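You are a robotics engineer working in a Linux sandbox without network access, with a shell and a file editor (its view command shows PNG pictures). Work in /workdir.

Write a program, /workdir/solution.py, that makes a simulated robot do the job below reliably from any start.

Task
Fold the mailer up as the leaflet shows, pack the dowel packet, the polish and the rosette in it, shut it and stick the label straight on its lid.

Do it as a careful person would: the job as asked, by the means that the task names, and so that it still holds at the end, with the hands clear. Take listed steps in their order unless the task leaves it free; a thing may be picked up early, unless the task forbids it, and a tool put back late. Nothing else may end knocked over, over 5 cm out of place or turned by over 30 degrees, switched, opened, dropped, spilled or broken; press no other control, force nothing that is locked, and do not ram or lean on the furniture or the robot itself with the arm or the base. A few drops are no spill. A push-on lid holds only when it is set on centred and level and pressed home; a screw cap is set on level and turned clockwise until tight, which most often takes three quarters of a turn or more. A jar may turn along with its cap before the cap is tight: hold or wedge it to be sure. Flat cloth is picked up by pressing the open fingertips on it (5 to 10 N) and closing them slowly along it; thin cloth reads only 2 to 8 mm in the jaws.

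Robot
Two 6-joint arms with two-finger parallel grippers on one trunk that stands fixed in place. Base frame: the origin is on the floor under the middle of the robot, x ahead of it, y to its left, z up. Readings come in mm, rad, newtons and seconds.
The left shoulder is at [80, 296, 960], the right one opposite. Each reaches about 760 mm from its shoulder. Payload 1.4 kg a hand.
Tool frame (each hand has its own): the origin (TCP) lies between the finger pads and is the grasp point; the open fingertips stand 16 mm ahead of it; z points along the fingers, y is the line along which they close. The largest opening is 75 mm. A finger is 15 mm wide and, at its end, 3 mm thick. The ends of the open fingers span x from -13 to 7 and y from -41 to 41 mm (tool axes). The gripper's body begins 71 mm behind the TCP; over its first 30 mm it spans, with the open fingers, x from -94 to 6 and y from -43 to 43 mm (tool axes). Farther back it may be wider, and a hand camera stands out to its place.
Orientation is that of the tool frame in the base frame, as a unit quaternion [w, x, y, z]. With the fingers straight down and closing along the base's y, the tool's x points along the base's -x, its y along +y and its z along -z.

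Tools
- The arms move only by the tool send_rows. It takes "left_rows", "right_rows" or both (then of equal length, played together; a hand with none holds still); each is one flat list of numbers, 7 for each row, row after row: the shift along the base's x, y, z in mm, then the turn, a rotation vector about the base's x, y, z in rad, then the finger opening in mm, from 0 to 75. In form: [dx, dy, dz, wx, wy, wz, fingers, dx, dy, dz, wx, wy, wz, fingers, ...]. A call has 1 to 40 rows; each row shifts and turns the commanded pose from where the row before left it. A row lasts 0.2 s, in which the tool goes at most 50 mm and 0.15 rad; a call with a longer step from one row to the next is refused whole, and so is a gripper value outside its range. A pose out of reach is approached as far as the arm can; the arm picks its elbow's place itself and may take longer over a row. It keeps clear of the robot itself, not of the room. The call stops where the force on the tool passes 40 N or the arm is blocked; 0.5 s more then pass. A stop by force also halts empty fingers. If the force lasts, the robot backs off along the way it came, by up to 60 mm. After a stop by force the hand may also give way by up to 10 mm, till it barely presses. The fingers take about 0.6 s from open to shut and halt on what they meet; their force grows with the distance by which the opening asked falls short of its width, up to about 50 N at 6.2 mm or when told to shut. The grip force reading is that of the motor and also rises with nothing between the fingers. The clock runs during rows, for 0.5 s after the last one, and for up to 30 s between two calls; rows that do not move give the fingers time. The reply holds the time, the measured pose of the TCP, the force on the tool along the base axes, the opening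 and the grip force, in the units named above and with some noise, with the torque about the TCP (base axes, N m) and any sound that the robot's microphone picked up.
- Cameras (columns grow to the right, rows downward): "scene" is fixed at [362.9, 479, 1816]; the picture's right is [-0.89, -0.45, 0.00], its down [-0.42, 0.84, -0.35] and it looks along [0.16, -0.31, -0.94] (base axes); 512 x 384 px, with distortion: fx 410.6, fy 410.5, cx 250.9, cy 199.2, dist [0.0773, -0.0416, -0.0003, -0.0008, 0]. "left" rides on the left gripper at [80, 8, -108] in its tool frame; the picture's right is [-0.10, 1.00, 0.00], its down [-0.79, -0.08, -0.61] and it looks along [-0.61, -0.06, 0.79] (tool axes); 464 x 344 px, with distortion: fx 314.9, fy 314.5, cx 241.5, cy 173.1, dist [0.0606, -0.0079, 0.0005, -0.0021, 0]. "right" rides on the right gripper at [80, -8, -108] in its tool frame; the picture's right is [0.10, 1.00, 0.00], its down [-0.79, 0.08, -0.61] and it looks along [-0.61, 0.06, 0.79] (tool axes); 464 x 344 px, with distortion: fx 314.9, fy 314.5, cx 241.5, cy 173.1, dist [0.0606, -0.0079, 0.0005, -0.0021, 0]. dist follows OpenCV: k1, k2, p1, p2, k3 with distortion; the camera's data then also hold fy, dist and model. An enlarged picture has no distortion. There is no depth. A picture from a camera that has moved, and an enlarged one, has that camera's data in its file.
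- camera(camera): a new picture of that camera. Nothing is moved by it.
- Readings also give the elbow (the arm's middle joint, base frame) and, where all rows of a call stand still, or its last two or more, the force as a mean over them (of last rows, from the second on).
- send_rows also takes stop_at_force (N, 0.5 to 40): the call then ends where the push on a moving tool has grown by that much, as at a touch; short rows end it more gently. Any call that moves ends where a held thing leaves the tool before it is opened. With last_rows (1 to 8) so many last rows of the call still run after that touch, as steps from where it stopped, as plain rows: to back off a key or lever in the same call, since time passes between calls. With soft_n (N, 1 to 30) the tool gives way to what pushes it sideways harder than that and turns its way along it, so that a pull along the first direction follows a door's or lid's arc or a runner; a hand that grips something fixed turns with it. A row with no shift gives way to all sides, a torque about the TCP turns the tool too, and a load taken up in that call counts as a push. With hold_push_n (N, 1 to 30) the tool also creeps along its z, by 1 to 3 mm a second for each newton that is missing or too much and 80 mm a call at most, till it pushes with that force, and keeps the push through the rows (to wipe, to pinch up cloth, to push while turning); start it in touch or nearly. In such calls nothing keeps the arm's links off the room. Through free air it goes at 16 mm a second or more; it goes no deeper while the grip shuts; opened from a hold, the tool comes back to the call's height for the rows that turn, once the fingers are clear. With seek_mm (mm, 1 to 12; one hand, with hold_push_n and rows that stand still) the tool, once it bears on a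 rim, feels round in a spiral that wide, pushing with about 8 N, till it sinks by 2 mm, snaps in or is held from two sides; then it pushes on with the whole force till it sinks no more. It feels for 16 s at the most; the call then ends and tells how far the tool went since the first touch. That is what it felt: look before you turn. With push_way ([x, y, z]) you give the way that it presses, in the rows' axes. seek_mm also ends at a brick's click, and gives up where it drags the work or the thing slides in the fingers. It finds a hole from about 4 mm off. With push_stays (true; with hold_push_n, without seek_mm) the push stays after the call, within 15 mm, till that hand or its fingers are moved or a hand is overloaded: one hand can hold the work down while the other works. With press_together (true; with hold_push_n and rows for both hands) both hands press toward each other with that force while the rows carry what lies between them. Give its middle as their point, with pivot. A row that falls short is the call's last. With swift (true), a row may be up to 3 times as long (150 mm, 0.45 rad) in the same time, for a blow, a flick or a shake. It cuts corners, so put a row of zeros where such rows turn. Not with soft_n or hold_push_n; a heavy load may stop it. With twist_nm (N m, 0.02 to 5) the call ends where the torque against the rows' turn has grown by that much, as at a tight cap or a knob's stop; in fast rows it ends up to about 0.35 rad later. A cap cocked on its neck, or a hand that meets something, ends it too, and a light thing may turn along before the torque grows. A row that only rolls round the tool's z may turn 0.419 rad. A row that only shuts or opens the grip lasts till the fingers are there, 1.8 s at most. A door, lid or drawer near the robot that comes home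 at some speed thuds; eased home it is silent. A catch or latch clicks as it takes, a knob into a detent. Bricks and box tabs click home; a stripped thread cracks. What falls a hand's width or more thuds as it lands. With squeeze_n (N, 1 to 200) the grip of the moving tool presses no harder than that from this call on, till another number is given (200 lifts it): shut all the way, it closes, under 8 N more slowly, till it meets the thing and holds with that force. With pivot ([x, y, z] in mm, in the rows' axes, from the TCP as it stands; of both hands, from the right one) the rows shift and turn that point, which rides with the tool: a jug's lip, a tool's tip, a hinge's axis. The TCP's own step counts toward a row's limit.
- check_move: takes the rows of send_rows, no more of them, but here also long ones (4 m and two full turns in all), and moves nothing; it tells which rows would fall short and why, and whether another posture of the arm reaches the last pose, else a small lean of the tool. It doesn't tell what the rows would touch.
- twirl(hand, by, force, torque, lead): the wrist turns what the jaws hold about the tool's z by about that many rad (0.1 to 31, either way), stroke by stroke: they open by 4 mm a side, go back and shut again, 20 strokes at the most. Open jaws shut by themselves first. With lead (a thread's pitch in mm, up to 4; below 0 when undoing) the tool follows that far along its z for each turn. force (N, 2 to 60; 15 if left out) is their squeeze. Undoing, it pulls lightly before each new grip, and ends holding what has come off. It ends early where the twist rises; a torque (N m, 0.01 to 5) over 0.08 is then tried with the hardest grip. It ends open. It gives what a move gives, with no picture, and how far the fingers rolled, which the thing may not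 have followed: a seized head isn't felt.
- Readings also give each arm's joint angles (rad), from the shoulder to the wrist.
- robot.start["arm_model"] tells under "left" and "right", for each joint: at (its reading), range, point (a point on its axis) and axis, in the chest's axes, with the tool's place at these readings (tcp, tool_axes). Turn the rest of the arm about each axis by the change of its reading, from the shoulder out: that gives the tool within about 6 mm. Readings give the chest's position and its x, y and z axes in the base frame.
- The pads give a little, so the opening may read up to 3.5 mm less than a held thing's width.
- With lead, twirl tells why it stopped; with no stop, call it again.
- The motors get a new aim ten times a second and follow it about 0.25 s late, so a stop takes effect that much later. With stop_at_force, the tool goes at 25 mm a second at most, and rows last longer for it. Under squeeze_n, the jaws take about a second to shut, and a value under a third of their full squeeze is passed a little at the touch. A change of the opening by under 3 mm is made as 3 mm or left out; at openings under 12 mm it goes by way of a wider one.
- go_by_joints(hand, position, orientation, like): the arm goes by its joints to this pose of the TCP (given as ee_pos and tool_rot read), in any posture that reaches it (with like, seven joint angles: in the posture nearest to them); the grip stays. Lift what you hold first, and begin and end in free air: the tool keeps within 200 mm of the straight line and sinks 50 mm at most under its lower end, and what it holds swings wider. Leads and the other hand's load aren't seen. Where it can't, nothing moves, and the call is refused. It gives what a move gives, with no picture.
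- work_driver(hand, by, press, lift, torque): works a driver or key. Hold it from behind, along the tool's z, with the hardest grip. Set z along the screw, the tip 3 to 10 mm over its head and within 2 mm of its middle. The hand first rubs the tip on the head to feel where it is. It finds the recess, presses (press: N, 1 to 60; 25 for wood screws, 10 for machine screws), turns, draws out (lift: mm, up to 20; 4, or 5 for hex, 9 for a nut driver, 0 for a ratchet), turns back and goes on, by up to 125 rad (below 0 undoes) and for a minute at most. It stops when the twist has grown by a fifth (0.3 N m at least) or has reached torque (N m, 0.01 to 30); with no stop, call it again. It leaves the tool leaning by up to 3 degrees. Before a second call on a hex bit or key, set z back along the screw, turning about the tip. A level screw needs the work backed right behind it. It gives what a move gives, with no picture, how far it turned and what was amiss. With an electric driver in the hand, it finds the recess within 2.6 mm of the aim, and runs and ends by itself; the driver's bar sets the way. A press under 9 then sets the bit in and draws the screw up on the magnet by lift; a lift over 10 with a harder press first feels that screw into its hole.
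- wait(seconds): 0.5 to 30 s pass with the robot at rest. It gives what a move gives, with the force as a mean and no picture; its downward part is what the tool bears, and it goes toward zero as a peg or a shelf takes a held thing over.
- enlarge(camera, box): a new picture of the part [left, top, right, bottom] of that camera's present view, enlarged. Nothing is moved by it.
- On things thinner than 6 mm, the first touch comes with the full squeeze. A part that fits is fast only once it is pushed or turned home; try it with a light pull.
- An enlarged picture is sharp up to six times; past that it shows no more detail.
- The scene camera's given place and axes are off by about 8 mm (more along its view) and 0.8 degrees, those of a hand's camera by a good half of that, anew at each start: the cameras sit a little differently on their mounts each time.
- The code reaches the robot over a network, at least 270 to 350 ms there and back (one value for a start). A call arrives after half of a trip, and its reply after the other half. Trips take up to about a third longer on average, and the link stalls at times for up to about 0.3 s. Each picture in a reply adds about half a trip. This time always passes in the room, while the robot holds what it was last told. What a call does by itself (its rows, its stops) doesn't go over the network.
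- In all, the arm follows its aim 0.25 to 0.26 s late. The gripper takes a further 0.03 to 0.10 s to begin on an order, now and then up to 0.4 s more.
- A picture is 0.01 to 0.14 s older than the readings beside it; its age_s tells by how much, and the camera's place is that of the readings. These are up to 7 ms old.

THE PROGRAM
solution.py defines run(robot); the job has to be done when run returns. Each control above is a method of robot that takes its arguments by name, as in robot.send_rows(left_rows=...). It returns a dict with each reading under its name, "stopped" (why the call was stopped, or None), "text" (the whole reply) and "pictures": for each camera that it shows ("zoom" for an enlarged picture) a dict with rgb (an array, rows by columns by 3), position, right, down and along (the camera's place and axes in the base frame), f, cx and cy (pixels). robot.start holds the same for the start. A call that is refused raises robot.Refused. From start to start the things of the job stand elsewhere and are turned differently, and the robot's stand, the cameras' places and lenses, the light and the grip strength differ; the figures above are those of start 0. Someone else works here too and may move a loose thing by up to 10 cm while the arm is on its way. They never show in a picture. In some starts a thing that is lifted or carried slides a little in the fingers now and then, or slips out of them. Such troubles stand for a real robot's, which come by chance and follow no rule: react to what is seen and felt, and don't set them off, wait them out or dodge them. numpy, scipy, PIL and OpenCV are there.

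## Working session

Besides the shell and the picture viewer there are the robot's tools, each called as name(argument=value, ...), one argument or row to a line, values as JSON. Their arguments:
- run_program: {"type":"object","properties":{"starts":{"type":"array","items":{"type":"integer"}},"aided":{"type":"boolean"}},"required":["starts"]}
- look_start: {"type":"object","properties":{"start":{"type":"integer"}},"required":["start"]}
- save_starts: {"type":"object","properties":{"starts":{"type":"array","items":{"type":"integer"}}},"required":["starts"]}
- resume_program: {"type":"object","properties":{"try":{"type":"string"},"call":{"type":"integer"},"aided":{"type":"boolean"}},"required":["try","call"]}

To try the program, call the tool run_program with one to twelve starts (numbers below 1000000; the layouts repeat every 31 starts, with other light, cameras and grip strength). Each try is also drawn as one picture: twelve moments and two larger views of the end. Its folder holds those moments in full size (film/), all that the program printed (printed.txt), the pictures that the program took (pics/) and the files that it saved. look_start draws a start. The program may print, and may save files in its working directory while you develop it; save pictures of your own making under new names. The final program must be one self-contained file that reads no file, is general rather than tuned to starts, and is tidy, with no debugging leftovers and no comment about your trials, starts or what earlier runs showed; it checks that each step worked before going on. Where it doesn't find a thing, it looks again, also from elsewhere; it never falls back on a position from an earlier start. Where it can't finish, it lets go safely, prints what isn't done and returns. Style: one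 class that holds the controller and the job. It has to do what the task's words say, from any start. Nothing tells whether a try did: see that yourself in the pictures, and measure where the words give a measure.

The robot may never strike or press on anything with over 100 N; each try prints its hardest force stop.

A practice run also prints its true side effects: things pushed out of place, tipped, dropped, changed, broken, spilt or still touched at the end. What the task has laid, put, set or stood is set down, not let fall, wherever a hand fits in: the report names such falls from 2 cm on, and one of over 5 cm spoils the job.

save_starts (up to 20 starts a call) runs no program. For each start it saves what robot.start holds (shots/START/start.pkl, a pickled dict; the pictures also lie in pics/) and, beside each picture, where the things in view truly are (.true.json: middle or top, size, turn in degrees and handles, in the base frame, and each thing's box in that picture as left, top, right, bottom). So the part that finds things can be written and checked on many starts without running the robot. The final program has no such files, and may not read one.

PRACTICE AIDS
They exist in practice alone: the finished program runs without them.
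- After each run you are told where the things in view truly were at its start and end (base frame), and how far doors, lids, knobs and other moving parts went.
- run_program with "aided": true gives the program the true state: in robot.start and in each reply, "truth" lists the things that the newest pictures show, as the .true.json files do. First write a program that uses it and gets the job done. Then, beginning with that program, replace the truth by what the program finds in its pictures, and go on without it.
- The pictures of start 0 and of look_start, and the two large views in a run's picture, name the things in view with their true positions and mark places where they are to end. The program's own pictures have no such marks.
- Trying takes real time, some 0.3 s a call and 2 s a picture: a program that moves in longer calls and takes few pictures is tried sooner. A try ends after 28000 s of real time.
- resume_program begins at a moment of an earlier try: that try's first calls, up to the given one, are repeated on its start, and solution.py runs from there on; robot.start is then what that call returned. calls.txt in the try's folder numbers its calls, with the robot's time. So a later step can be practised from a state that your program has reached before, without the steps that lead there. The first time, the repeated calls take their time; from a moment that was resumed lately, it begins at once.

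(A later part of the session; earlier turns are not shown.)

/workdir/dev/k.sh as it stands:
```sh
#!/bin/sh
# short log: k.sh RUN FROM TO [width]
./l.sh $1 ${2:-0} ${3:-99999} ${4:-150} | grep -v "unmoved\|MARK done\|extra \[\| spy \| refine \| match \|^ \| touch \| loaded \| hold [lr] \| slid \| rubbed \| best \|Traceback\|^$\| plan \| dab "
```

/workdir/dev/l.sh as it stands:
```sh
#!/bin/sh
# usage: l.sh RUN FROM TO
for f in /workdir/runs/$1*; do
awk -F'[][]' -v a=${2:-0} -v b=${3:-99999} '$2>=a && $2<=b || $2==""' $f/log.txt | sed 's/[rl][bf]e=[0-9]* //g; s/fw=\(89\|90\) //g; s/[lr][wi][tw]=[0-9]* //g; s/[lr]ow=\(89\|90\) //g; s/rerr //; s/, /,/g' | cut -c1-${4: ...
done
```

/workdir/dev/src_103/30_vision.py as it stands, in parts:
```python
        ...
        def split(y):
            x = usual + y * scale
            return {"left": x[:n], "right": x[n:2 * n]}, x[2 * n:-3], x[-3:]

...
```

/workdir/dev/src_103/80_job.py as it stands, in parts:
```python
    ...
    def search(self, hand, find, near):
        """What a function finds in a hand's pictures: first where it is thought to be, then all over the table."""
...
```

```bash
cd /workdir/dev; ./k.sh 103_start61 515 760 210 | grep -v "MARK\|target" | head -70
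```

```text
[517] seen [378.4,198.1,-98.8] fw=83 bw=90 l=3 low=21 | true fw=82 bw=81 low=19 l=13 t=-6 (([381.0,201.0,743.0],-98.0),([377.0,201.0,741.0],-98.0)) 3.6
[517] fold lift the right outer wall 2.3
[529] up r tipM [126.6,-22.3,73.1] err [-13.5,4.7,-5.7] 2.5 F [1.8,-1.3,-0.4] g 69.7
[530] peek fw=82 bw=82 low=19 rw=0 | in ([384.0,205.0,743.0],-95.0)
[538] up r tipM [122.9,-22.3,78.2] err [-17.2,4.7,-1.1] 3.5 F [2.0,-1.2,0.9] g 69.7
[539] peek fw=82 row=0 bw=80 low=19 rw=1 | in ([385.0,205.0,743.0],-95.0)
[549] up r tipM [122.6,-23.6,79.4] err [-17.5,3.4,0.4] 3.9 F [2.4,-1.6,0.5] g 69.7
[550] peek fw=82 row=0 bw=79 low=19 rw=1 | in ([385.0,206.0,743.0],-95.0)
[558] seen [382.1,203.0,-95.0] fw=83 bw=87 l=3 low=23 | true fw=82 row=0 bw=79 rw=1 l=13 (([385.0,206.0,743.0],-95.0),([381.0,206.0,741.0],-95.0)) 4.5
[558] fold lift the right outer wall None
[569] seen [420.1,218.9,-95.1] fw=83 bw=85 l=3 low=21 | true fw=83 low=19 (([423.0,222.0,743.0],-95.0),([419.0,223.0,741.0],-95.0)) 1.6
[569] fold lift the right outer wall 10.3
[583] up r tipM [118.5,-27.3,75.7] err [-20.7,-0.3,-0.7] 3.9 F [3.0,-1.2,0.5] g 69.7
[584] peek fw=82 row=1 rwt=-1 bw=77 low=19 rw=1 | in ([423.0,222.0,743.0],-95.0)
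[591] up r tipM [117.9,-26.9,76.3] err [-21.3,0.1,-0.4] 4.1 F [2.6,-1.4,0.5] g 69.7
[592] peek fw=82 row=0 bw=77 low=19 rw=1 | in ([423.0,223.0,743.0],-95.0)
[602] up r tipM [118.0,-27.2,76.2] err [-21.2,-0.2,-0.6] 3.9 F [3.2,-1.3,-0.1] g 69.7
[603] peek fw=82 row=1 bw=77 low=19 rw=1 | in ([423.0,223.0,743.0],-95.0)
[611] seen [420.1,219.4,-95.1] fw=83 bw=81 l=8 low=19 | true riw=-1 row=1 bw=77 rw=1 l=12 t=-6 (([423.0,223.0,743.0],-95.0),([419.0,223.0,741.0],-95.0)) 7.3
[611] fold lift the right outer wall 10.7
[624] up r tipM [122.7,22.9,79.1] err [-17.4,-4.1,-1.7] 2.8 F [2.3,-0.9,0.1] g 69.7
[625] peek fw=82 row=0 bw=77 rw=1 | in ([423.0,223.0,743.0],-95.0)
[635] up r tipM [122.7,22.7,79.1] err [-17.4,-4.3,-2.1] 2.9 F [2.2,-1.6,0.3] g 69.7
[636] peek fw=82 row=0 bw=77 rw=1 | in ([424.0,223.0,743.0],-95.0)
[644] up r tipM [123.3,21.7,78.7] err [-16.7,-5.3,-2.0] 2.8 F [2.3,-1.9,0.0] g 69.7
[645] peek fw=82 row=0 bw=77 rw=1 | in ([424.0,223.0,743.0],-95.0)
[653] seen [420.5,219.6,-95.1] fw=83 bw=82 l=7 low=19 | true fw=82 row=0 bw=77 rw=1 l=12 (([424.0,223.0,743.0],-95.0),([420.0,223.0,741.0],-95.0)) 3.9
[653] fold lift the right outer wall 12.5
[665] up r tipM [123.6,-27.2,78.7] err [-16.5,-0.2,-1.4] 3.1 F [3.3,-1.1,-0.1] g 69.7
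[666] peek fw=82 row=0 bw=77 low=19 rw=1 | in ([424.0,223.0,743.0],-95.0)
[673] up r tipM [123.8,-27.2,77.7] err [-16.3,-0.2,-2.0] 3.1 F [2.0,-2.2,0.9] g 69.7
[674] peek fw=82 row=0 bw=77 low=19 rw=1 | in ([424.0,224.0,743.0],-95.0)
[681] up r tipM [122.9,-26.9,78.2] err [-17.2,0.1,-1.9] 3.1 F [1.9,-0.4,0.7] g 69.7
[682] peek fw=82 row=0 bw=77 low=19 rw=1 | in ([424.0,224.0,743.0],-95.0)
[690] seen [420.5,220.3,-95.2] fw=83 bw=82 l=7 low=18 | true row=0 bw=77 rw=1 l=12 t=-6 (([424.0,224.0,743.0],-95.0),([420.0,224.0,741.0],-95.0)) 4.3
[690] fold lift the right outer wall 13.6
[702] up r tipM [118.4,-25.0,72.1] err [-20.8,2.0,-2.3] 3.8 F [3.9,-1.5,0.2] g 69.7
[703] peek fw=81 row=1 bw=77 low=19 rw=1 | in ([424.0,224.0,743.0],-95.0)
[711] up r tipM [139.2,-29.5,68.1] err [-0.0,-2.5,-6.4] 0.6 F [6.3,-1.6,0.5] g 70.0
[712] peek fw=81 row=24 bw=77 low=19 | in ([424.0,224.0,743.0],-95.0)
[719] seen [420.4,220.7,-95.2] fw=82 bw=82 l=7 low=18 row=6 | true row=6 bw=77 rw=1 l=12 t=-6 (([424.0,224.0,743.0],-95.0),([420.0,224.0,741.0],-95.0)) 4.4
[719] fold crease the right outer wall 10.2
[738] seen [420.7,221.2,-95.1] fw=82 bw=80 l=10 low=18 row=7 | true row=7 bw=77 rw=1 l=12 t=-6 (([424.0,225.0,743.0],-95.0),([420.0,225.0,741.0],-95.0)) 4.5
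[738] fold crease the right outer wall 10.3
[756] seen [420.8,221.6,-95.0] fw=82 bw=81 l=9 low=18 row=7 riw=-1 | true row=8 bw=77 rw=1 l=12 t=-6 (([424.0,225.0,743.0],-95.0),([420.0,225.0,741.0],-95.0)) 4.0
[756] fold crease the right outer wall 11.6
TimeoutError: tries crease the right outer wall
```

```bash
cd /workdir/dev; ./l.sh 103_start61 569 584 170 | grep -v "unmoved\|match\|^ \|Trace\|Error"; ./l.sh 103_start61 690 738 170 | grep -v "unmoved\|match\|^ \|Trace\|Error" | cut -c1-170;  ./l.sh 103_start61 452 470 170 | grep -v "unmoved\|match\|^ \|Trace\|Error"; ls ../runs/103_start61/p07[0-3]*.png | xargs -n1 basename | tr '\n' ' '
```

```text
[569] seen [420.1,218.9,-95.1] fw=83 bw=85 l=3 low=21 | true fw=83 low=19 (([423.0,222.0,743.0],-95.0),([419.0,223.0,741.0],-95.0)) 1.6
[569] MARK relocated t 1961.5
[569] fold lift the right outer wall 10.3
[569] plan right (3.0,27,5,-24,1) 10.3 [-19.3,-18.4,5.9] [-0.1,0.4,-0.9] [-1.0,-0.1,0.0] 62.0 17.3
[571] refine left [-0.1,-1.6,-0.9] 103.7 179
[573] hold l tipM [-17.5,-26.8,1.1] err [1.8,-8.4,-4.9] 1.7 F [0.3,0.7,18.2] g 61.5
[575] refine right [-2.9,-0.1,0.1] 87.2 137
[581] touch r tipM [175.4,-29.2,3.6] err [3.3,-2.2,-2.4] 0.9 F [-1.0,-0.1,7.7] g 69.5
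[582] loaded r tipM [164.1,-28.7,5.4] err [-3.0,-1.7,1.8] 0.9 F [7.7,-1.2,4.8] g 70.2
[583] up r tipM [118.5,-27.3,75.7] err [-20.7,-0.3,-0.7] 3.9 F [3.0,-1.2,0.5] g 69.7
[584] peek fw=82 row=1 rwt=-1 bw=77 low=19 rw=1 | in ([423.0,222.0,743.0],-95.0)

[690] seen [420.5,220.3,-95.2] fw=83 bw=82 l=7 low=18 | true row=0 bw=77 rw=1 l=12 t=-6 (([424.0,224.0,743.0],-95.0),([420.0,224.0,741.0],-95.0)) 4.3
[690] MARK lift the right outer wall t 2356.8
[690] fold lift the right outer wall 13.6
[690] plan right (1.5,27,5,-12,1) 13.6 [-19.3,-18.4,5.9] [-0.1,0.4,-0.9] [-1.0,-0.1,0.0] 62.0 17.3
[693] refine left [-0.1,-1.2,-1.3] 102.5 181
[695] hold l tipM [-20.1,-28.1,1.7] err [-0.8,-9.8,-4.2] 1.9 F [0.2,0.4,18.3] g 61.5
[697] refine right [-2.5,0.0,-0.4] 83.6 130
[700] touch r tipM [173.9,-30.6,1.6] err [1.7,-3.7,-3.0] 0.8 F [-0.1,0.5,8.4] g 69.5
[701] loaded r tipM [164.1,-26.2,3.4] err [-3.0,0.7,1.7] 0.6 F [7.5,-1.1,3.0] g 70.2
[702] up r tipM [118.4,-25.0,72.1] err [-20.8,2.0,-2.3] 3.8 F [3.9,-1.5,0.2] g 69.7
[703] peek fw=81 row=1 bw=77 low=19 rw=1 | in ([424.0,224.0,743.0],-95.0)
[709] touch r tipM [175.6,-27.4,1.7] err [3.4,-0.5,-3.0] 0.8 F [-0.9,0.2,9.2] g 69.5
[710] loaded r tipM [163.8,-29.4,3.4] err [-3.3,-2.4,1.8] 1.0 F [8.5,0.2,4.0] g 70.2
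[711] up r tipM [139.2,-29.5,68.1] err [-0.0,-2.5,-6.4] 0.6 F [6.3,-1.6,0.5] g 70.0
[712] peek fw=81 row=24 bw=77 low=19 | in ([424.0,224.0,743.0],-95.0)
[715] MARK done t 2446.8
[719] seen [420.4,220.7,-95.2] fw=82 bw=82 l=7 low=18 row=6 | true row=6 bw=77 rw=1 l=12 t=-6 (([424.0,224.0,743.0],-95.0),([420.0,224.0,741.0],-95.0)) 4.4
[719] MARK lift the right outer wall t 2463.1
[719] fold crease the right outer wall 10.2
[719] plan right (2.5,0,45,-25,1) 10.2 [-42.3,-8.3,6.6] [0.1,0.5,-0.9] [-1.0,0.1,0.0] 36.0 15.0
[722] refine left [0.3,-0.9,-2.0] 92.1 181
[724] hold l tipM [-42.0,-16.4,2.2] err [0.4,-8.2,-4.5] 1.8 F [0.6,-0.0,17.6] g 35.5
[726] refine right [0.3,-1.1,1.4] 65.2 105
[728] [0,0,6] plan [-0.  0.  0.] extra [0. 0. 0.] r tipM [203.6,-0.8,2.7] err [12.9,-0.8,-2.0] 1.3 F [18.4,-5.9,16.4] g 0.0
[729] [0,0,6] plan [-0.  0.  0.] extra [-2.3  0.8 -1.7] r tipM [203.3,-1.2,2.9] err [12.5,-1.2,-1.8] 1.4 F [16.6,-7.1,13.0] g 0.0
[730] [2,3,14] plan [-0.1  0.   0.3] extra [-2.3  0.8 -1.7] r tipM [203.5,-0.5,4.2] err [13.9,-0.5,-11.5] 2.8 F [7.6,-1.6,2.8] g 0.0
[731] [2,3,14] plan [-0.1  0.   0.3] extra [-2.7  0.5 -1.1] r tipM [203.6,-0.4,3.9] err [13.9,-0.4,-11.8] 3.0 F [9.3,-1.1,0.1] g 0.0
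[734] MARK done t 2524.1
[738] seen [420.7,221.2,-95.1] fw=82 bw=80 l=10 low=18 row=7 | true row=7 bw=77 rw=1 l=12 t=-6 (([424.0,225.0,743.0],-95.0),([420.0,225.0,741.0],-95.0)) 4.5
[738] MARK crease the right outer wall t 2541.3
[738] fold crease the right outer wall 10.3
[738] plan right (2.5,0,45,-25,1) 10.3 [-32.4,-15.2,6.2] [0.1,0.4,-0.9] [-1.0,0.3,-0.0] 36.0 15.0

[454] refine right [0.9,-0.1,0.7] 68.0 116
[456] hold r tipM [60.8,-24.1,-4.0] err [2.8,-7.0,-8.0] 1.6 F [-2.2,0.9,23.2] g 0.0
[458] refine left [0.7,-0.5,-0.8] 85.6 141
[461] touch l tipM [-171.2,-32.3,4.8] err [0.9,-5.3,-1.2] 0.9 F [0.8,1.0,7.4] g 70.0
[462] loaded l tipM [-167.7,-30.9,4.1] err [-0.6,-3.9,-0.7] 1.1 F [-4.2,-2.8,11.3] g 70.6
[463] up l tipM [-120.6,-42.5,67.7] err [18.5,-15.5,-9.9] 5.6 F [-0.7,0.8,-1.3] g 70.0
[464] peek fw=82 row=0 bw=79 low=0 | in ([381.0,200.0,743.0],-98.0)
[469] touch l tipM [-170.3,-31.4,4.6] err [1.9,-4.4,-1.5] 1.0 F [0.1,1.6,7.2] g 70.0
[470] loaded l tipM [-168.7,-30.0,4.3] err [-1.5,-3.0,-0.3] 0.9 F [-5.1,-2.7,12.7] g 70.6

p0703s.png p0712s.png p0717s.png p0719r.png p0722l.png p0726r.png p0736s.png p0738r.png 
```

```bash
cd /workdir/dev; cat > /tmp/f2.py <<'E'
import glob,re,sys
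for d in sorted(glob.glob('/workdir/runs/10[23]_start*')):
    L=open(d+'/log.txt').read().split('\n');o=[];on=None
    for i,l in enumerate(L):
        if ' fold ' in l: on=l.split('fold lift the ')[1][0] if 'fold lift the' in l and 'outer' in l else None
        if on and ' plan ' in l: o.append('\n      '+on+' '+' '.join(l.split()[2:3])+' '+re.search(r'\((.*?)\)',l).group(1).split(',',1)[1].replace(' ',''))
        if on and ' touch ' in l: t=re.findall(r'err \[(.*?)\]',l)[0].split(', ')
        if on and ' loaded ' in l: e=re.findall(r'err \[(.*?)\]',l)[0].split(', ');F=re.findall(r'F \[(.*?)\]',l)[0].split(', ');o.append(f'| t{t[2]} L{e[0]},{e[2]} F{F[0]}')
        if on and ' up ' in l: e=re.findall(r'err \[(.*?)\]',l)[0].split(', ');o.append('SLIP' if abs(float(e[0]))>13 else 'ok')
    if o: print(d.split('/')[-1].replace('start',''),' '.join(o).replace('\n      ','',1))
E
python3 /tmp/f2.py | cut -c1-150
```

```text
102_36 l left -27,14,12,-1 | t-2.4 L2.6,0.9 F-7.6 ok 
      r right 27,5,0,-1 | t-3.7 L-1.8,2.0 F8.6 SLIP | t-3.9 L-2.5,2.2 F8.4 SLIP | t-3.9 L-3.2,1.8 F9.1 SLIP 
      r right 27,5,0,-1 | t-3.5 L-1.7,2.0 F8.8 SLIP | t-3.7 L-2.2,2.3 F8.7 SLIP | t-3.5 L-3.0,1.9 F8.2 SLIP 
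      r right 27,5,12,-1 | t-2.4 L-2.7,1.5 F7.4 ok
102_51 l right -27,5,0,1 | t-3.6 L1.9,1.6 F-8.4 ok 
      r left -27,5,0,-1 | t-1.5 L-1.8,0.7 F6.9 ok
102_54 l left -27,5,24,-1 | t-1.7 L2.9,-1.0 F-6.2 ok 
      r right 27,5,0,-1 | t-2.4 L-2.8,1.2 F6.8 SLIP | t-2.8 L-3.2,1.5 F7.0 ok
102_59 l right -27,5,0,1 | t-1.8 L1.3,1.2 F-7.6 SLIP | t-2.0 L1.4,1.5 F-8.4 ok 
      r left 27,5,0,-1 | t-2.0 L-2.8,1.2 F7.3 ok
102_66 l right -27,5,0,1 | t-3.6 L1.4,1.7 F-7.9 ok 
      r left 27,5,0,-1 | t-1.5 L-2.4,0.9 F7.5 ok
102_69 l left -27,14,12,-1 | t-1.8 L2.7,1.0 F-7.4 ok 
      r right -27,5,-24,-1 | t-3.0 L-1.9,-0.0 F7.9 ok
102_71 l left 27,14,24,-1 | t-2.7 L-2.4,0.2 F-6.9 SLIP | t-3.0 L-2.2,0.2 F-6.1 ok 
      r right 27,5,-12,1 | t-2.8 L-2.8,1.2 F7.8 SLIP | t-2.9 L-2.7,1.3 F8.0 ok
102_74 l left -27,5,24,-1 | t-2.9 L2.1,-0.3 F-4.0 ok 
      r right -27,5,-24,-1 | t-3.8 L-3.8,1.6 F8.3 SLIP | t-3.9 L-5.2,1.9 F8.0 SLIP | t-3.8 L-6.3,2.0 F8.5 ok
103_53 l left -27,5,12,-1 | t0.0 L-0.4,-0.1 F-5.8 ok 
      r right 27,5,-24,1 | t-2.4 L-2.5,1.4 F6.7 SLIP | t-2.5 L-2.5,1.7 F7.0 ok
103_54 l right -27,5,0,1 | t-2.0 L2.0,1.5 F-8.2 ok 
      r left -27,5,0,-1 | t-0.8 L-2.9,0.3 F7.1 ok
103_59 l left -27,5,12,-1 | t-1.9 L-0.0,-1.3 F-6.4 ok 
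      r right 27,5,-12,1 | t-1.8 L-3.1,1.7 F8.3 ok
103_61 l left -27,5,24,-1 | t-1.2 L-0.6,-0.7 F-4.2 SLIP | t-1.5 L-1.5,-0.3 F-5.1 ok 
      r right 27,14,0,1 | t-2.9 L-1.7,2.3 F8.1 SLIP | t-2.4 L-3.6,1.9 F9.1 SLIP | t-2.6 L-3.8,2.3 F8.3 SLIP 
      r right 27,5,-24,1 | t-2.4 L-3.0,1.8 F7.7 SLIP | t-2.1 L-3.0,1.9 F8.1 SLIP | t-2.0 L-3.3,1.8 F7.3 SLIP 
      r right -27,14,-24,1 | t-3.5 L-2.5,1.9 F8.2 SLIP | t-3.3 L-2.3,1.7 F8.5 SLIP | t-3.7 L-2.5,2.2 F7.8 SLIP 
      r right 27,14,-12,1 | t-3.0 L-1.9,2.1 F8.3 SLIP | t-3.3 L-2.4,2.9 F9.1 SLIP | t-2.9 L-2.5,2.4 F9.6 SLIP 
      r right 27,5,-12,1 | t-3.0 L-3.0,1.7 F7.5 SLIP | t-3.0 L-3.3,1.8 F8.5 ok
103_63 l left -27,14,12,-1 | t-2.5 L3.3,0.3 F-6.8 ok 
      r right -27,5,0,-1 | t-1.6 L-2.5,1.3 F8.1 SLIP | t-1.4 L-3.2,1.2 F7.7 ok
103_75 l left -27,5,24,-1 | t-2.3 L2.2,-0.5 F-6.5 ok 
      r right 27,5,-24,1 | t-2.4 L1.1,0.0 F-0.7 SLIP | t-2.8 L-3.5,2.0 F7.1 ok
103_76 l left -27,5,12,-1 | t-2.0 L3.3,0.2 F-6.6 ok 
      r right 27,14,-24,1 | t-3.9 L-3.0,1.5 F8.0 ok
103_77 l left -27,5,24,-1 | t-2.5 L2.7,-0.6 F-7.6 SLIP | t-2.4 L2.9,-0.5 F-7.6 ok 
      r right -27,5,0,-1 | t-1.9 L-2.7,2.1 F7.4 SLIP | t-2.0 L-3.5,2.2 F7.6 ok
103_80 l left -27,5,24,-1 | t-1.7 L2.8,-0.1 F-6.8 ok 
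      r right 27,5,-12,1 | t-2.3 L-3.1,1.1 F6.9 ok
```

```bash
cd /workdir/dev; cat > /tmp/f3.py <<'E'
import glob,re,sys
g=lambda s,k:(re.findall(r'\b'+k+r'=(-?\d+)',s) or ['?'])[0]
for d in sorted(glob.glob('/workdir/runs/10[23]_start*')):
    L=open(d+'/log.txt').read().split('\n');o=[];pk=''
    for i,l in enumerate(L):
        if ' peek ' in l: pk=l
        if ' seen ' in l and '| true' in l: a,b=l.split('| true')
        m=re.search(r'MARK (lift|crease) the (\w)\w+ outer',l)
        if m:
            s=m[2];o.append(f"{m[1][0]}{s}:"+(f"pk{g(pk,s+'ow')} " if m[1]=='lift' else '')+f"{g(a,s+'ow')}/{g(b,s+'ow')}"+(f",{g(a,s+'wt')}" if m[1]=='crease' else ''));pk=''
    if o: print(d.split('/')[-1].replace('start',''),' | '.join(o))
E
python3 /tmp/f3.py | cut -c1-190; ./l.sh 103_start75 521 570 150 | grep -v "unmoved\|match\|^ \|Trace\|Error\|refine" | cut -c1-150 | head -24
```

```text
102_36 ll:pk25 11/6 | cl:21/20,72 | lr:pk0 1/0 | lr:pk0 1/0 | lr:pk18 12/3 | cr:19/17,73
102_51 ll:pk13 9/0 | cl:18/18,72 | lr:pk? 8/2 | cr:19/18,72
102_54 ll:pk13 10/0 | cl:21/21,73 | lr:pk25 8/6 | cr:14/14,73
102_59 ll:pk13 9/? | cl:17/17,72 | lr:pk12 8/? | cr:19/18,72
102_66 ll:pk15 9/0 | cl:19/19,73 | lr:pk13 8/0 | cr:17/16,73
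102_69 ll:pk29 8/8 | cl:21/20,72 | lr:pk19 7/3 | cr:32/?,69
102_71 ll:pk21 10/4 | cl:18/18,73 | lr:pk16 7/1 | cr:18/18,73
102_74 ll:pk14 7/0 | cl:20/20,72 | lr:pk23 5/5 | cr:18/17,73
103_53 ll:pk22 9/4 | cl:19/19,72 | lr:pk14 7/0 | cr:19/18,72
103_54 ll:pk14 10/0 | cl:17/15,72 | lr:pk15 8/0 | cr:18/17,72
103_59 ll:pk20 8/3 | cl:18/16,72 | lr:pk22 4/5 | cr:18/18,70
103_61 ll:pk16 9/1 | cl:21/19,72 | lr:pk0 ?/0 | lr:pk1 ?/1 | lr:pk0 ?/0 | lr:pk0 ?/0 | lr:pk24 6/6 | cr:7/7,2 | cr:7/8,? | cr:8/8,? | cr:9/9,? | cr:9/10,3
103_63 ll:pk24 10/6 | lr:pk20 10/3 | cl:21/20,72 | cr:19/19,72
103_75 ll:pk17 8/2 | cl:21/20,73 | lr:pk24 6/6 | cr:6/6,? | cr:8/8,? | cr:8/7,? | cr:30/?,61
103_76 ll:pk12 4/0 | cl:21/20,73 | lr:pk14 4/0 | cr:17/17,73
103_77 ll:pk15 10/1 | cl:20/20,73 | lr:pk19 9/3 | cr:17/17,73
103_80 ll:pk18 8/2 | cl:19/17,73 | lr:pk18 10/3 | cr:20/18,72
[521] seen [433.8,217.4,-92.8] fw=87 bw=80 l=20 low=23 row=6 | true fw=86 row=6 bw=80 l=17 t=1 rw=0 (([439.0,214.0,743.0],-93.0),([435.0,214.0,741.0],
[521] MARK lift the right outer wall t 1732.1
[521] fold crease the right outer wall -0.7
[521] plan right (8.5,-24,35,-45,1) -0.7 [-40.0,6.1,7.7] [-0.0,0.7,-0.7] [-1.0,-0.0,0.0] 36.0 15.0
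[527] hold l tipM [-40.8,-2.8,1.7] err [-0.8,-8.9,-6.1] 1.6 F [0.3,1.3,14.9] g 36.1
[531] [0,0,6] plan [-0.  0.  0.] extra [0. 0. 0.] r tipM [205.0,-24.8,3.8] err [13.9,-0.8,-2.6] 2.2 F [12.5,-10.4,14.2] g 0.0
[532] [0,0,6] plan [-0.  0.  0.] extra [-2.   1.3 -1.8] r tipM [205.1,-24.2,4.2] err [14.0,-0.2,-2.2] 2.4 F [14.2,-10.9,14.3] g 0.0
[533] [2,3,14] plan [-0.1  0.   0.3] extra [-2.   1.3 -1.8] r tipM [205.0,-24.3,4.5] err [14.7,-0.3,-8.8] 3.1 F [6.3,-3.7,2.7] g 0.0
[534] [2,3,14] plan [-0.1  0.   0.3] extra [-2.4  1.1 -1.4] r tipM [205.3,-24.5,4.1] err [15.0,-0.5,-9.3] 3.2 F [8.1,-4.3,4.4] g 0.0
[537] MARK done t 1799.0
[541] seen [434.3,217.7,-92.8] fw=87 bw=80 l=20 low=22 row=6 riw=-3 | true fw=86 row=6 bw=80 rwt=-1 l=17 t=1 riw=-1 rw=0 (([440.0,214.0,743.0],-93.0),
[541] MARK crease the right outer wall t 1817.8
[541] fold crease the right outer wall 0.4
[541] plan right (8.5,-24,35,-45,1) 0.4 [-40.0,6.1,7.7] [-0.0,0.7,-0.7] [-1.0,-0.0,0.0] 36.0 15.0
[547] hold l tipM [-40.8,-3.0,1.3] err [-0.8,-9.0,-6.4] 1.8 F [0.3,0.0,15.8] g 36.1
[552] [-3,0,6] plan [-0.  0.  0.] extra [0. 0. 0.] r tipM [206.3,-23.2,3.1] err [16.2,0.8,-3.3] 2.6 F [12.1,-9.3,14.8] g 0.0
[553] [-3,0,6] plan [-0.  0.  0.] extra [-2.1  1.2 -1.7] r tipM [206.2,-22.6,3.6] err [16.2,1.4,-2.8] 2.7 F [14.0,-9.9,14.3] g 0.0
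[554] [0,3,14] plan [-0.1  0.   0.3] extra [-2.1  1.2 -1.7] r tipM [206.2,-22.5,3.8] err [15.5,1.5,-5.6] 3.1 F [8.4,-3.2,5.5] g 0.0
[555] [0,3,14] plan [-0.1  0.   0.3] extra [-2.3  1.  -1.6] r tipM [206.1,-22.4,4.2] err [15.5,1.6,-5.2] 3.1 F [10.6,-5.8,6.5] g 0.0
[556] [2,6,24] plan [-0.4  0.   0.7] extra [-2.4  1.  -1.6] r tipM [204.2,-22.7,20.5] err [19.9,1.3,-15.7] 4.3 F [5.8,-0.8,-2.1] g 0.0
[557] [2,6,24] plan [-0.4  0.   0.7] extra [-3.   0.2 -0.5] r tipM [204.0,-22.2,21.1] err [19.7,1.8,-15.1] 4.3 F [10.1,-1.4,-0.3] g 0.0
[558] STOPPED stopped in row 5 (right hand): the force on the tool passed its limit at 40 N (the readings are from after the stop); the commanded pose
[562] MARK done t 1892.9
[566] seen [437.0,226.0,-93.0] fw=87 bw=78 l=22 low=21 row=8 riw=-3 | true fw=86 row=8 bw=80 rwt=-1 l=17 t=1 riw=-1 rw=0 (([443.0,223.0,743.0],-93.0),
```

```bash
cd /workdir/dev; for r in 103_start59 102_start74 102_start54 103_start76 103_start63 103_start80; do echo $r; awk '/ seen /{s=$0} /fold crease the right outer wall [-0-9]/{f=1;print s} f&&/ plan (left|right)/{print} f&&/ extra /{print; if(++n==3) exit}' ../runs/$r/log.txt | sed 's/, /,/g; s/ ((.*//; s/plan \[.*extra//' | cut -c1-150; done; sed -n 588,626p ../runs/103_start75/calls.txt > /dev/null; ./l.sh 103_start75 588 612 150 | grep " extra \| plan [lr]" | sed 's/plan \[.*extra//' | head -9; grep -n "^HAND\|^PROFILE" -A6 src/10_head.py | head -30
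```

```text
103_start59
[531] seen [380.5,227.2,-450.4] fw=79 bw=76 l=7 lfe=75 rfe=92 lbe=84 rbe=95 low=18 row=4 lwt=72 liw=4 | true fw=79 rfe=90 riw=-1 row=5 rwt=-1 bw=74 rb
[531] plan right (2.5,-12,45,-15,1) 11.3 [-38.9,-25.1,5.1] [0.0,0.3,-1.0] [-1.0,0.2,0.0] 36.0 15.0
[543] [0,0,4]  [0. 0. 0.] r tipM [203.1,-13.2,1.7] err [12.7,-1.2,-2.1] rerr 2.0 F [11.1,-2.9,9.0] g 0.0
[544] [0,0,4]  [-2.5  0.5 -1.6] r tipM [202.6,-13.6,2.0] err [12.2,-1.6,-1.8] rerr 2.0 F [12.8,-3.2,7.7] g 0.0
[545] [3,3,12]  [-2.5  0.6 -1.6] r tipM [202.9,-13.3,1.9] err [12.5,-1.3,-10.3] rerr 2.4 F [7.4,-1.5,0.8] g 0.0
102_start74
[517] seen [391.2,164.2,-106.0] fw=80 bw=81 l=21 lfe=80 rfe=90 lbe=86 rbe=90 low=20 row=5 lwt=72 liw=5 | true rfe=87 row=5 rwt=0 riw=0 rbe=87 bw=80 l=
[517] plan right (1.5,-12,45,-5,-1) 2.3 [-43.1,-4.2,7.4] [0.1,0.6,-0.8] [-1.0,0.2,-0.0] 36.0 15.0
[527] [0,0,5]  [0. 0. 0.] r tipM [202.2,-11.7,0.8] err [11.5,0.3,-2.2] rerr 1.4 F [11.0,-3.8,11.1] g 0.0
[528] [3,3,13]  [-2.2  0.6 -1.9] r tipM [202.3,-11.2,2.9] err [12.1,0.8,-10.5] rerr 2.9 F [3.8,0.1,-1.4] g 0.0
[529] [3,3,13]  [-2.8  0.2 -1.1] r tipM [202.1,-11.3,3.0] err [12.0,0.7,-10.4] rerr 2.9 F [6.3,0.6,-0.7] g 0.0
102_start54
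[621] seen [442.2,208.0,-98.9] fw=85 bw=78 l=5 lfe=86 rfe=88 lbe=84 rbe=92 low=21 row=8 lwt=73 liw=7 | true fw=85 lfe=83 low=20 liw=1 lwt=75 lbe=81
[621] plan right (3.5,-24,45,-15,1) 10.0 [-46.9,-18.2,5.6] [-0.1,0.4,-0.9] [-1.0,-0.1,-0.0] 36.0 15.0
[632] [0,0,8]  [0. 0. 0.] r tipM [196.7,-24.9,2.2] err [6.1,-0.9,-1.6] rerr 0.7 F [8.5,-2.4,8.7] g 0.0
[633] [2,3,16]  [-2.1  0.4 -1.4] r tipM [195.9,-25.1,9.0] err [7.0,-1.1,-10.0] rerr 1.9 F [3.1,-0.6,-1.4] g 0.0
[634] [2,3,16]  [-2.   0.   0.1] r tipM [195.6,-24.9,9.6] err [6.7,-0.9,-9.4] rerr 1.8 F [6.1,-0.8,-0.2] g 0.0
103_start76
[623] seen [402.6,306.8,289.4] fw=85 bw=73 l=19 lfe=91 rfe=85 lbe=86 rbe=86 low=22 row=4 lwt=72 liw=5 | true rfe=87 fw=84 row=0 rwt=11 riw=0 rbe=85 bw
[623] plan right (7.5,-24,35,-35,1) 1.5 [-38.6,9.9,6.9] [0.1,0.6,-0.8] [-1.0,0.1,-0.0] 36.0 15.0
[635] [0,0,4]  [0. 0. 0.] r tipM [202.4,-25.7,3.1] err [11.7,-1.7,-2.6] rerr 1.6 F [6.2,-5.2,6.0] g 0.0
[636] [0,0,4]  [-2.2  1.4 -1.5] r tipM [202.2,-25.3,3.1] err [11.5,-1.3,-2.5] rerr 1.6 F [9.2,-6.4,6.7] g 0.0
[637] [3,3,12]  [-2.2  1.4 -1.5] r tipM [202.3,-25.2,3.3] err [11.0,-1.2,-5.8] rerr 1.6 F [8.4,-6.9,5.9] g 0.0
103_start63
[641] seen [379.2,285.7,267.2] fw=83 bw=77 l=13 lfe=83 rfe=88 lbe=88 rbe=87 low=19 row=9 lwt=72 liw=3 | true fw=82 low=18 lfe=80 lwt=72 t=0 lbe=85 liw
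[641] plan right (5.5,0,35,-35,1) 7.3 [-47.1,1.5,6.8] [0.2,0.5,-0.8] [-0.9,0.4,0.0] 36.0 15.0
[650] [0,0,9]  [0. 0. 0.] r tipM [202.0,-0.2,3.9] err [8.8,-0.2,-1.8] rerr 1.3 F [13.3,-7.7,15.9] g 0.0
[651] [2,3,17]  [-2.2  1.  -1.8] r tipM [201.5,-0.6,4.4] err [10.5,-0.6,-9.9] rerr 2.3 F [4.1,-0.4,1.6] g 0.0
[652] [2,3,17]  [-2.7  0.7 -1.1] r tipM [201.1,-1.2,4.4] err [10.1,-1.2,-9.9] rerr 2.3 F [5.8,-1.2,0.0] g 0.0
103_start80
[610] seen [430.7,186.1,-106.2] fw=84 bw=80 l=11 lfe=88 rfe=91 lbe=83 rbe=91 low=20 row=10 lwt=73 liw=8 | true rfe=89 fw=83 riw=0 rwt=13 row=3 rbe=89 
[610] plan right (3.5,0,45,-35,1) 7.3 [-42.3,-8.3,6.6] [0.1,0.5,-0.9] [-1.0,0.1,0.0] 36.0 15.0
[620] [0,0,10]  [0. 0. 0.] r tipM [193.9,-0.0,3.5] err [2.9,-0.0,-1.9] rerr 0.5 F [1.8,-0.7,1.4] g 0.0
[621] [2,2,18]  [-0.6  0.1 -0.2] r tipM [187.2,-0.2,20.9] err [-1.3,-0.2,-0.5] rerr 0.5 F [1.3,0.9,-1.8] g 0.0
[622] [5,6,28]  [ 0.2 -0.2  0.4] r tipM [180.1,0.0,44.1] err [0.2,0.0,-0.7] rerr 0.2 F [0.9,-0.6,-1.8] g 0.0
[588] plan right (7.5,-24,35,-35,1) 5.3 [-40.0,6.1,7.7] [-0.0,0.7,-0.7] [-1.0,-0.0,0.0] 36.0 15.0
[598] [0,0,8]  [0. 0. 0.] r tipM [202.3,-24.2,3.7] err [11.1,-0.2,-2.0] 0.7 F [14.3,-8.1,15.1] g 0.0
[599] [2,3,16]  [-2.2  1.  -1.8] r tipM [201.8,-24.5,4.9] err [11.3,-0.5,-9.3] 2.1 F [3.3,-0.4,-0.4] g 0.0
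[600] [2,3,16]  [-2.7  0.7 -1.2] r tipM [202.1,-24.4,4.4] err [11.6,-0.4,-9.7] 2.3 F [6.5,-0.9,0.5] g 0.0
[601] [5,6,26]  [-3.   0.3 -0.5] r tipM [194.8,-24.2,31.4] err [11.7,-0.2,-8.4] 2.4 F [7.8,-1.7,0.4] g 0.0
[602] [5,6,26]  [-3.   0.3 -0.4] r tipM [195.0,-23.8,31.5] err [11.8,0.2,-8.3] 2.4 F [7.2,-2.2,0.5] g 0.0
[603] [5,6,37]  [-3.   0.2 -0.3] r tipM [164.2,-19.3,66.8] err [-7.0,4.7,7.6] 2.4 F [1.4,1.2,-1.1] g 0.0
[604] [5,6,49]  [-2.  -0.4 -0.2] r tipM [148.1,-25.0,77.9] err [-7.5,-1.0,2.7] 1.9 F [0.9,0.7,-1.8] g 0.0
[605] [5,6,61]  [-0.6 -0.8  0.6] r tipM [130.2,-25.9,90.4] err [-6.6,-1.9,3.1] 1.3 F [2.8,-1.5,0.2] g 0.0
50:HAND = np.array([(x, s * y, z, s, r) for x, y, z, r in
51-                 [(0, 1, -5, 6), (-1, 2, -17, 7), (-13, 2, -20, 7), (-4, 5, -38, 10), (-24, 5, -40, 10),
52-                  (-7, 9, -60, 13), (-30, 9, -60, 13), (-50, 9, -66, 13),
53-                  (-10, 12, -80, 15), (-44, 12, -80, 15), (-78, 12, -82, 15)] for s in (-1, 1)]
54-                + [(x, y, -101, 0, 17) for x in (-9, -44, -78) for y in (-40, -14, 14, 40)]
55-                + [(-44, 0, -140, 0, 36), (-44, 0, -182, 0, 38), (8, 0, -135, 0, 14), (35, 0, -133, 0, 13),
56-                   (58, 0, -130, 0, 13), (84, 0, -127, 0, 26)], float)
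```

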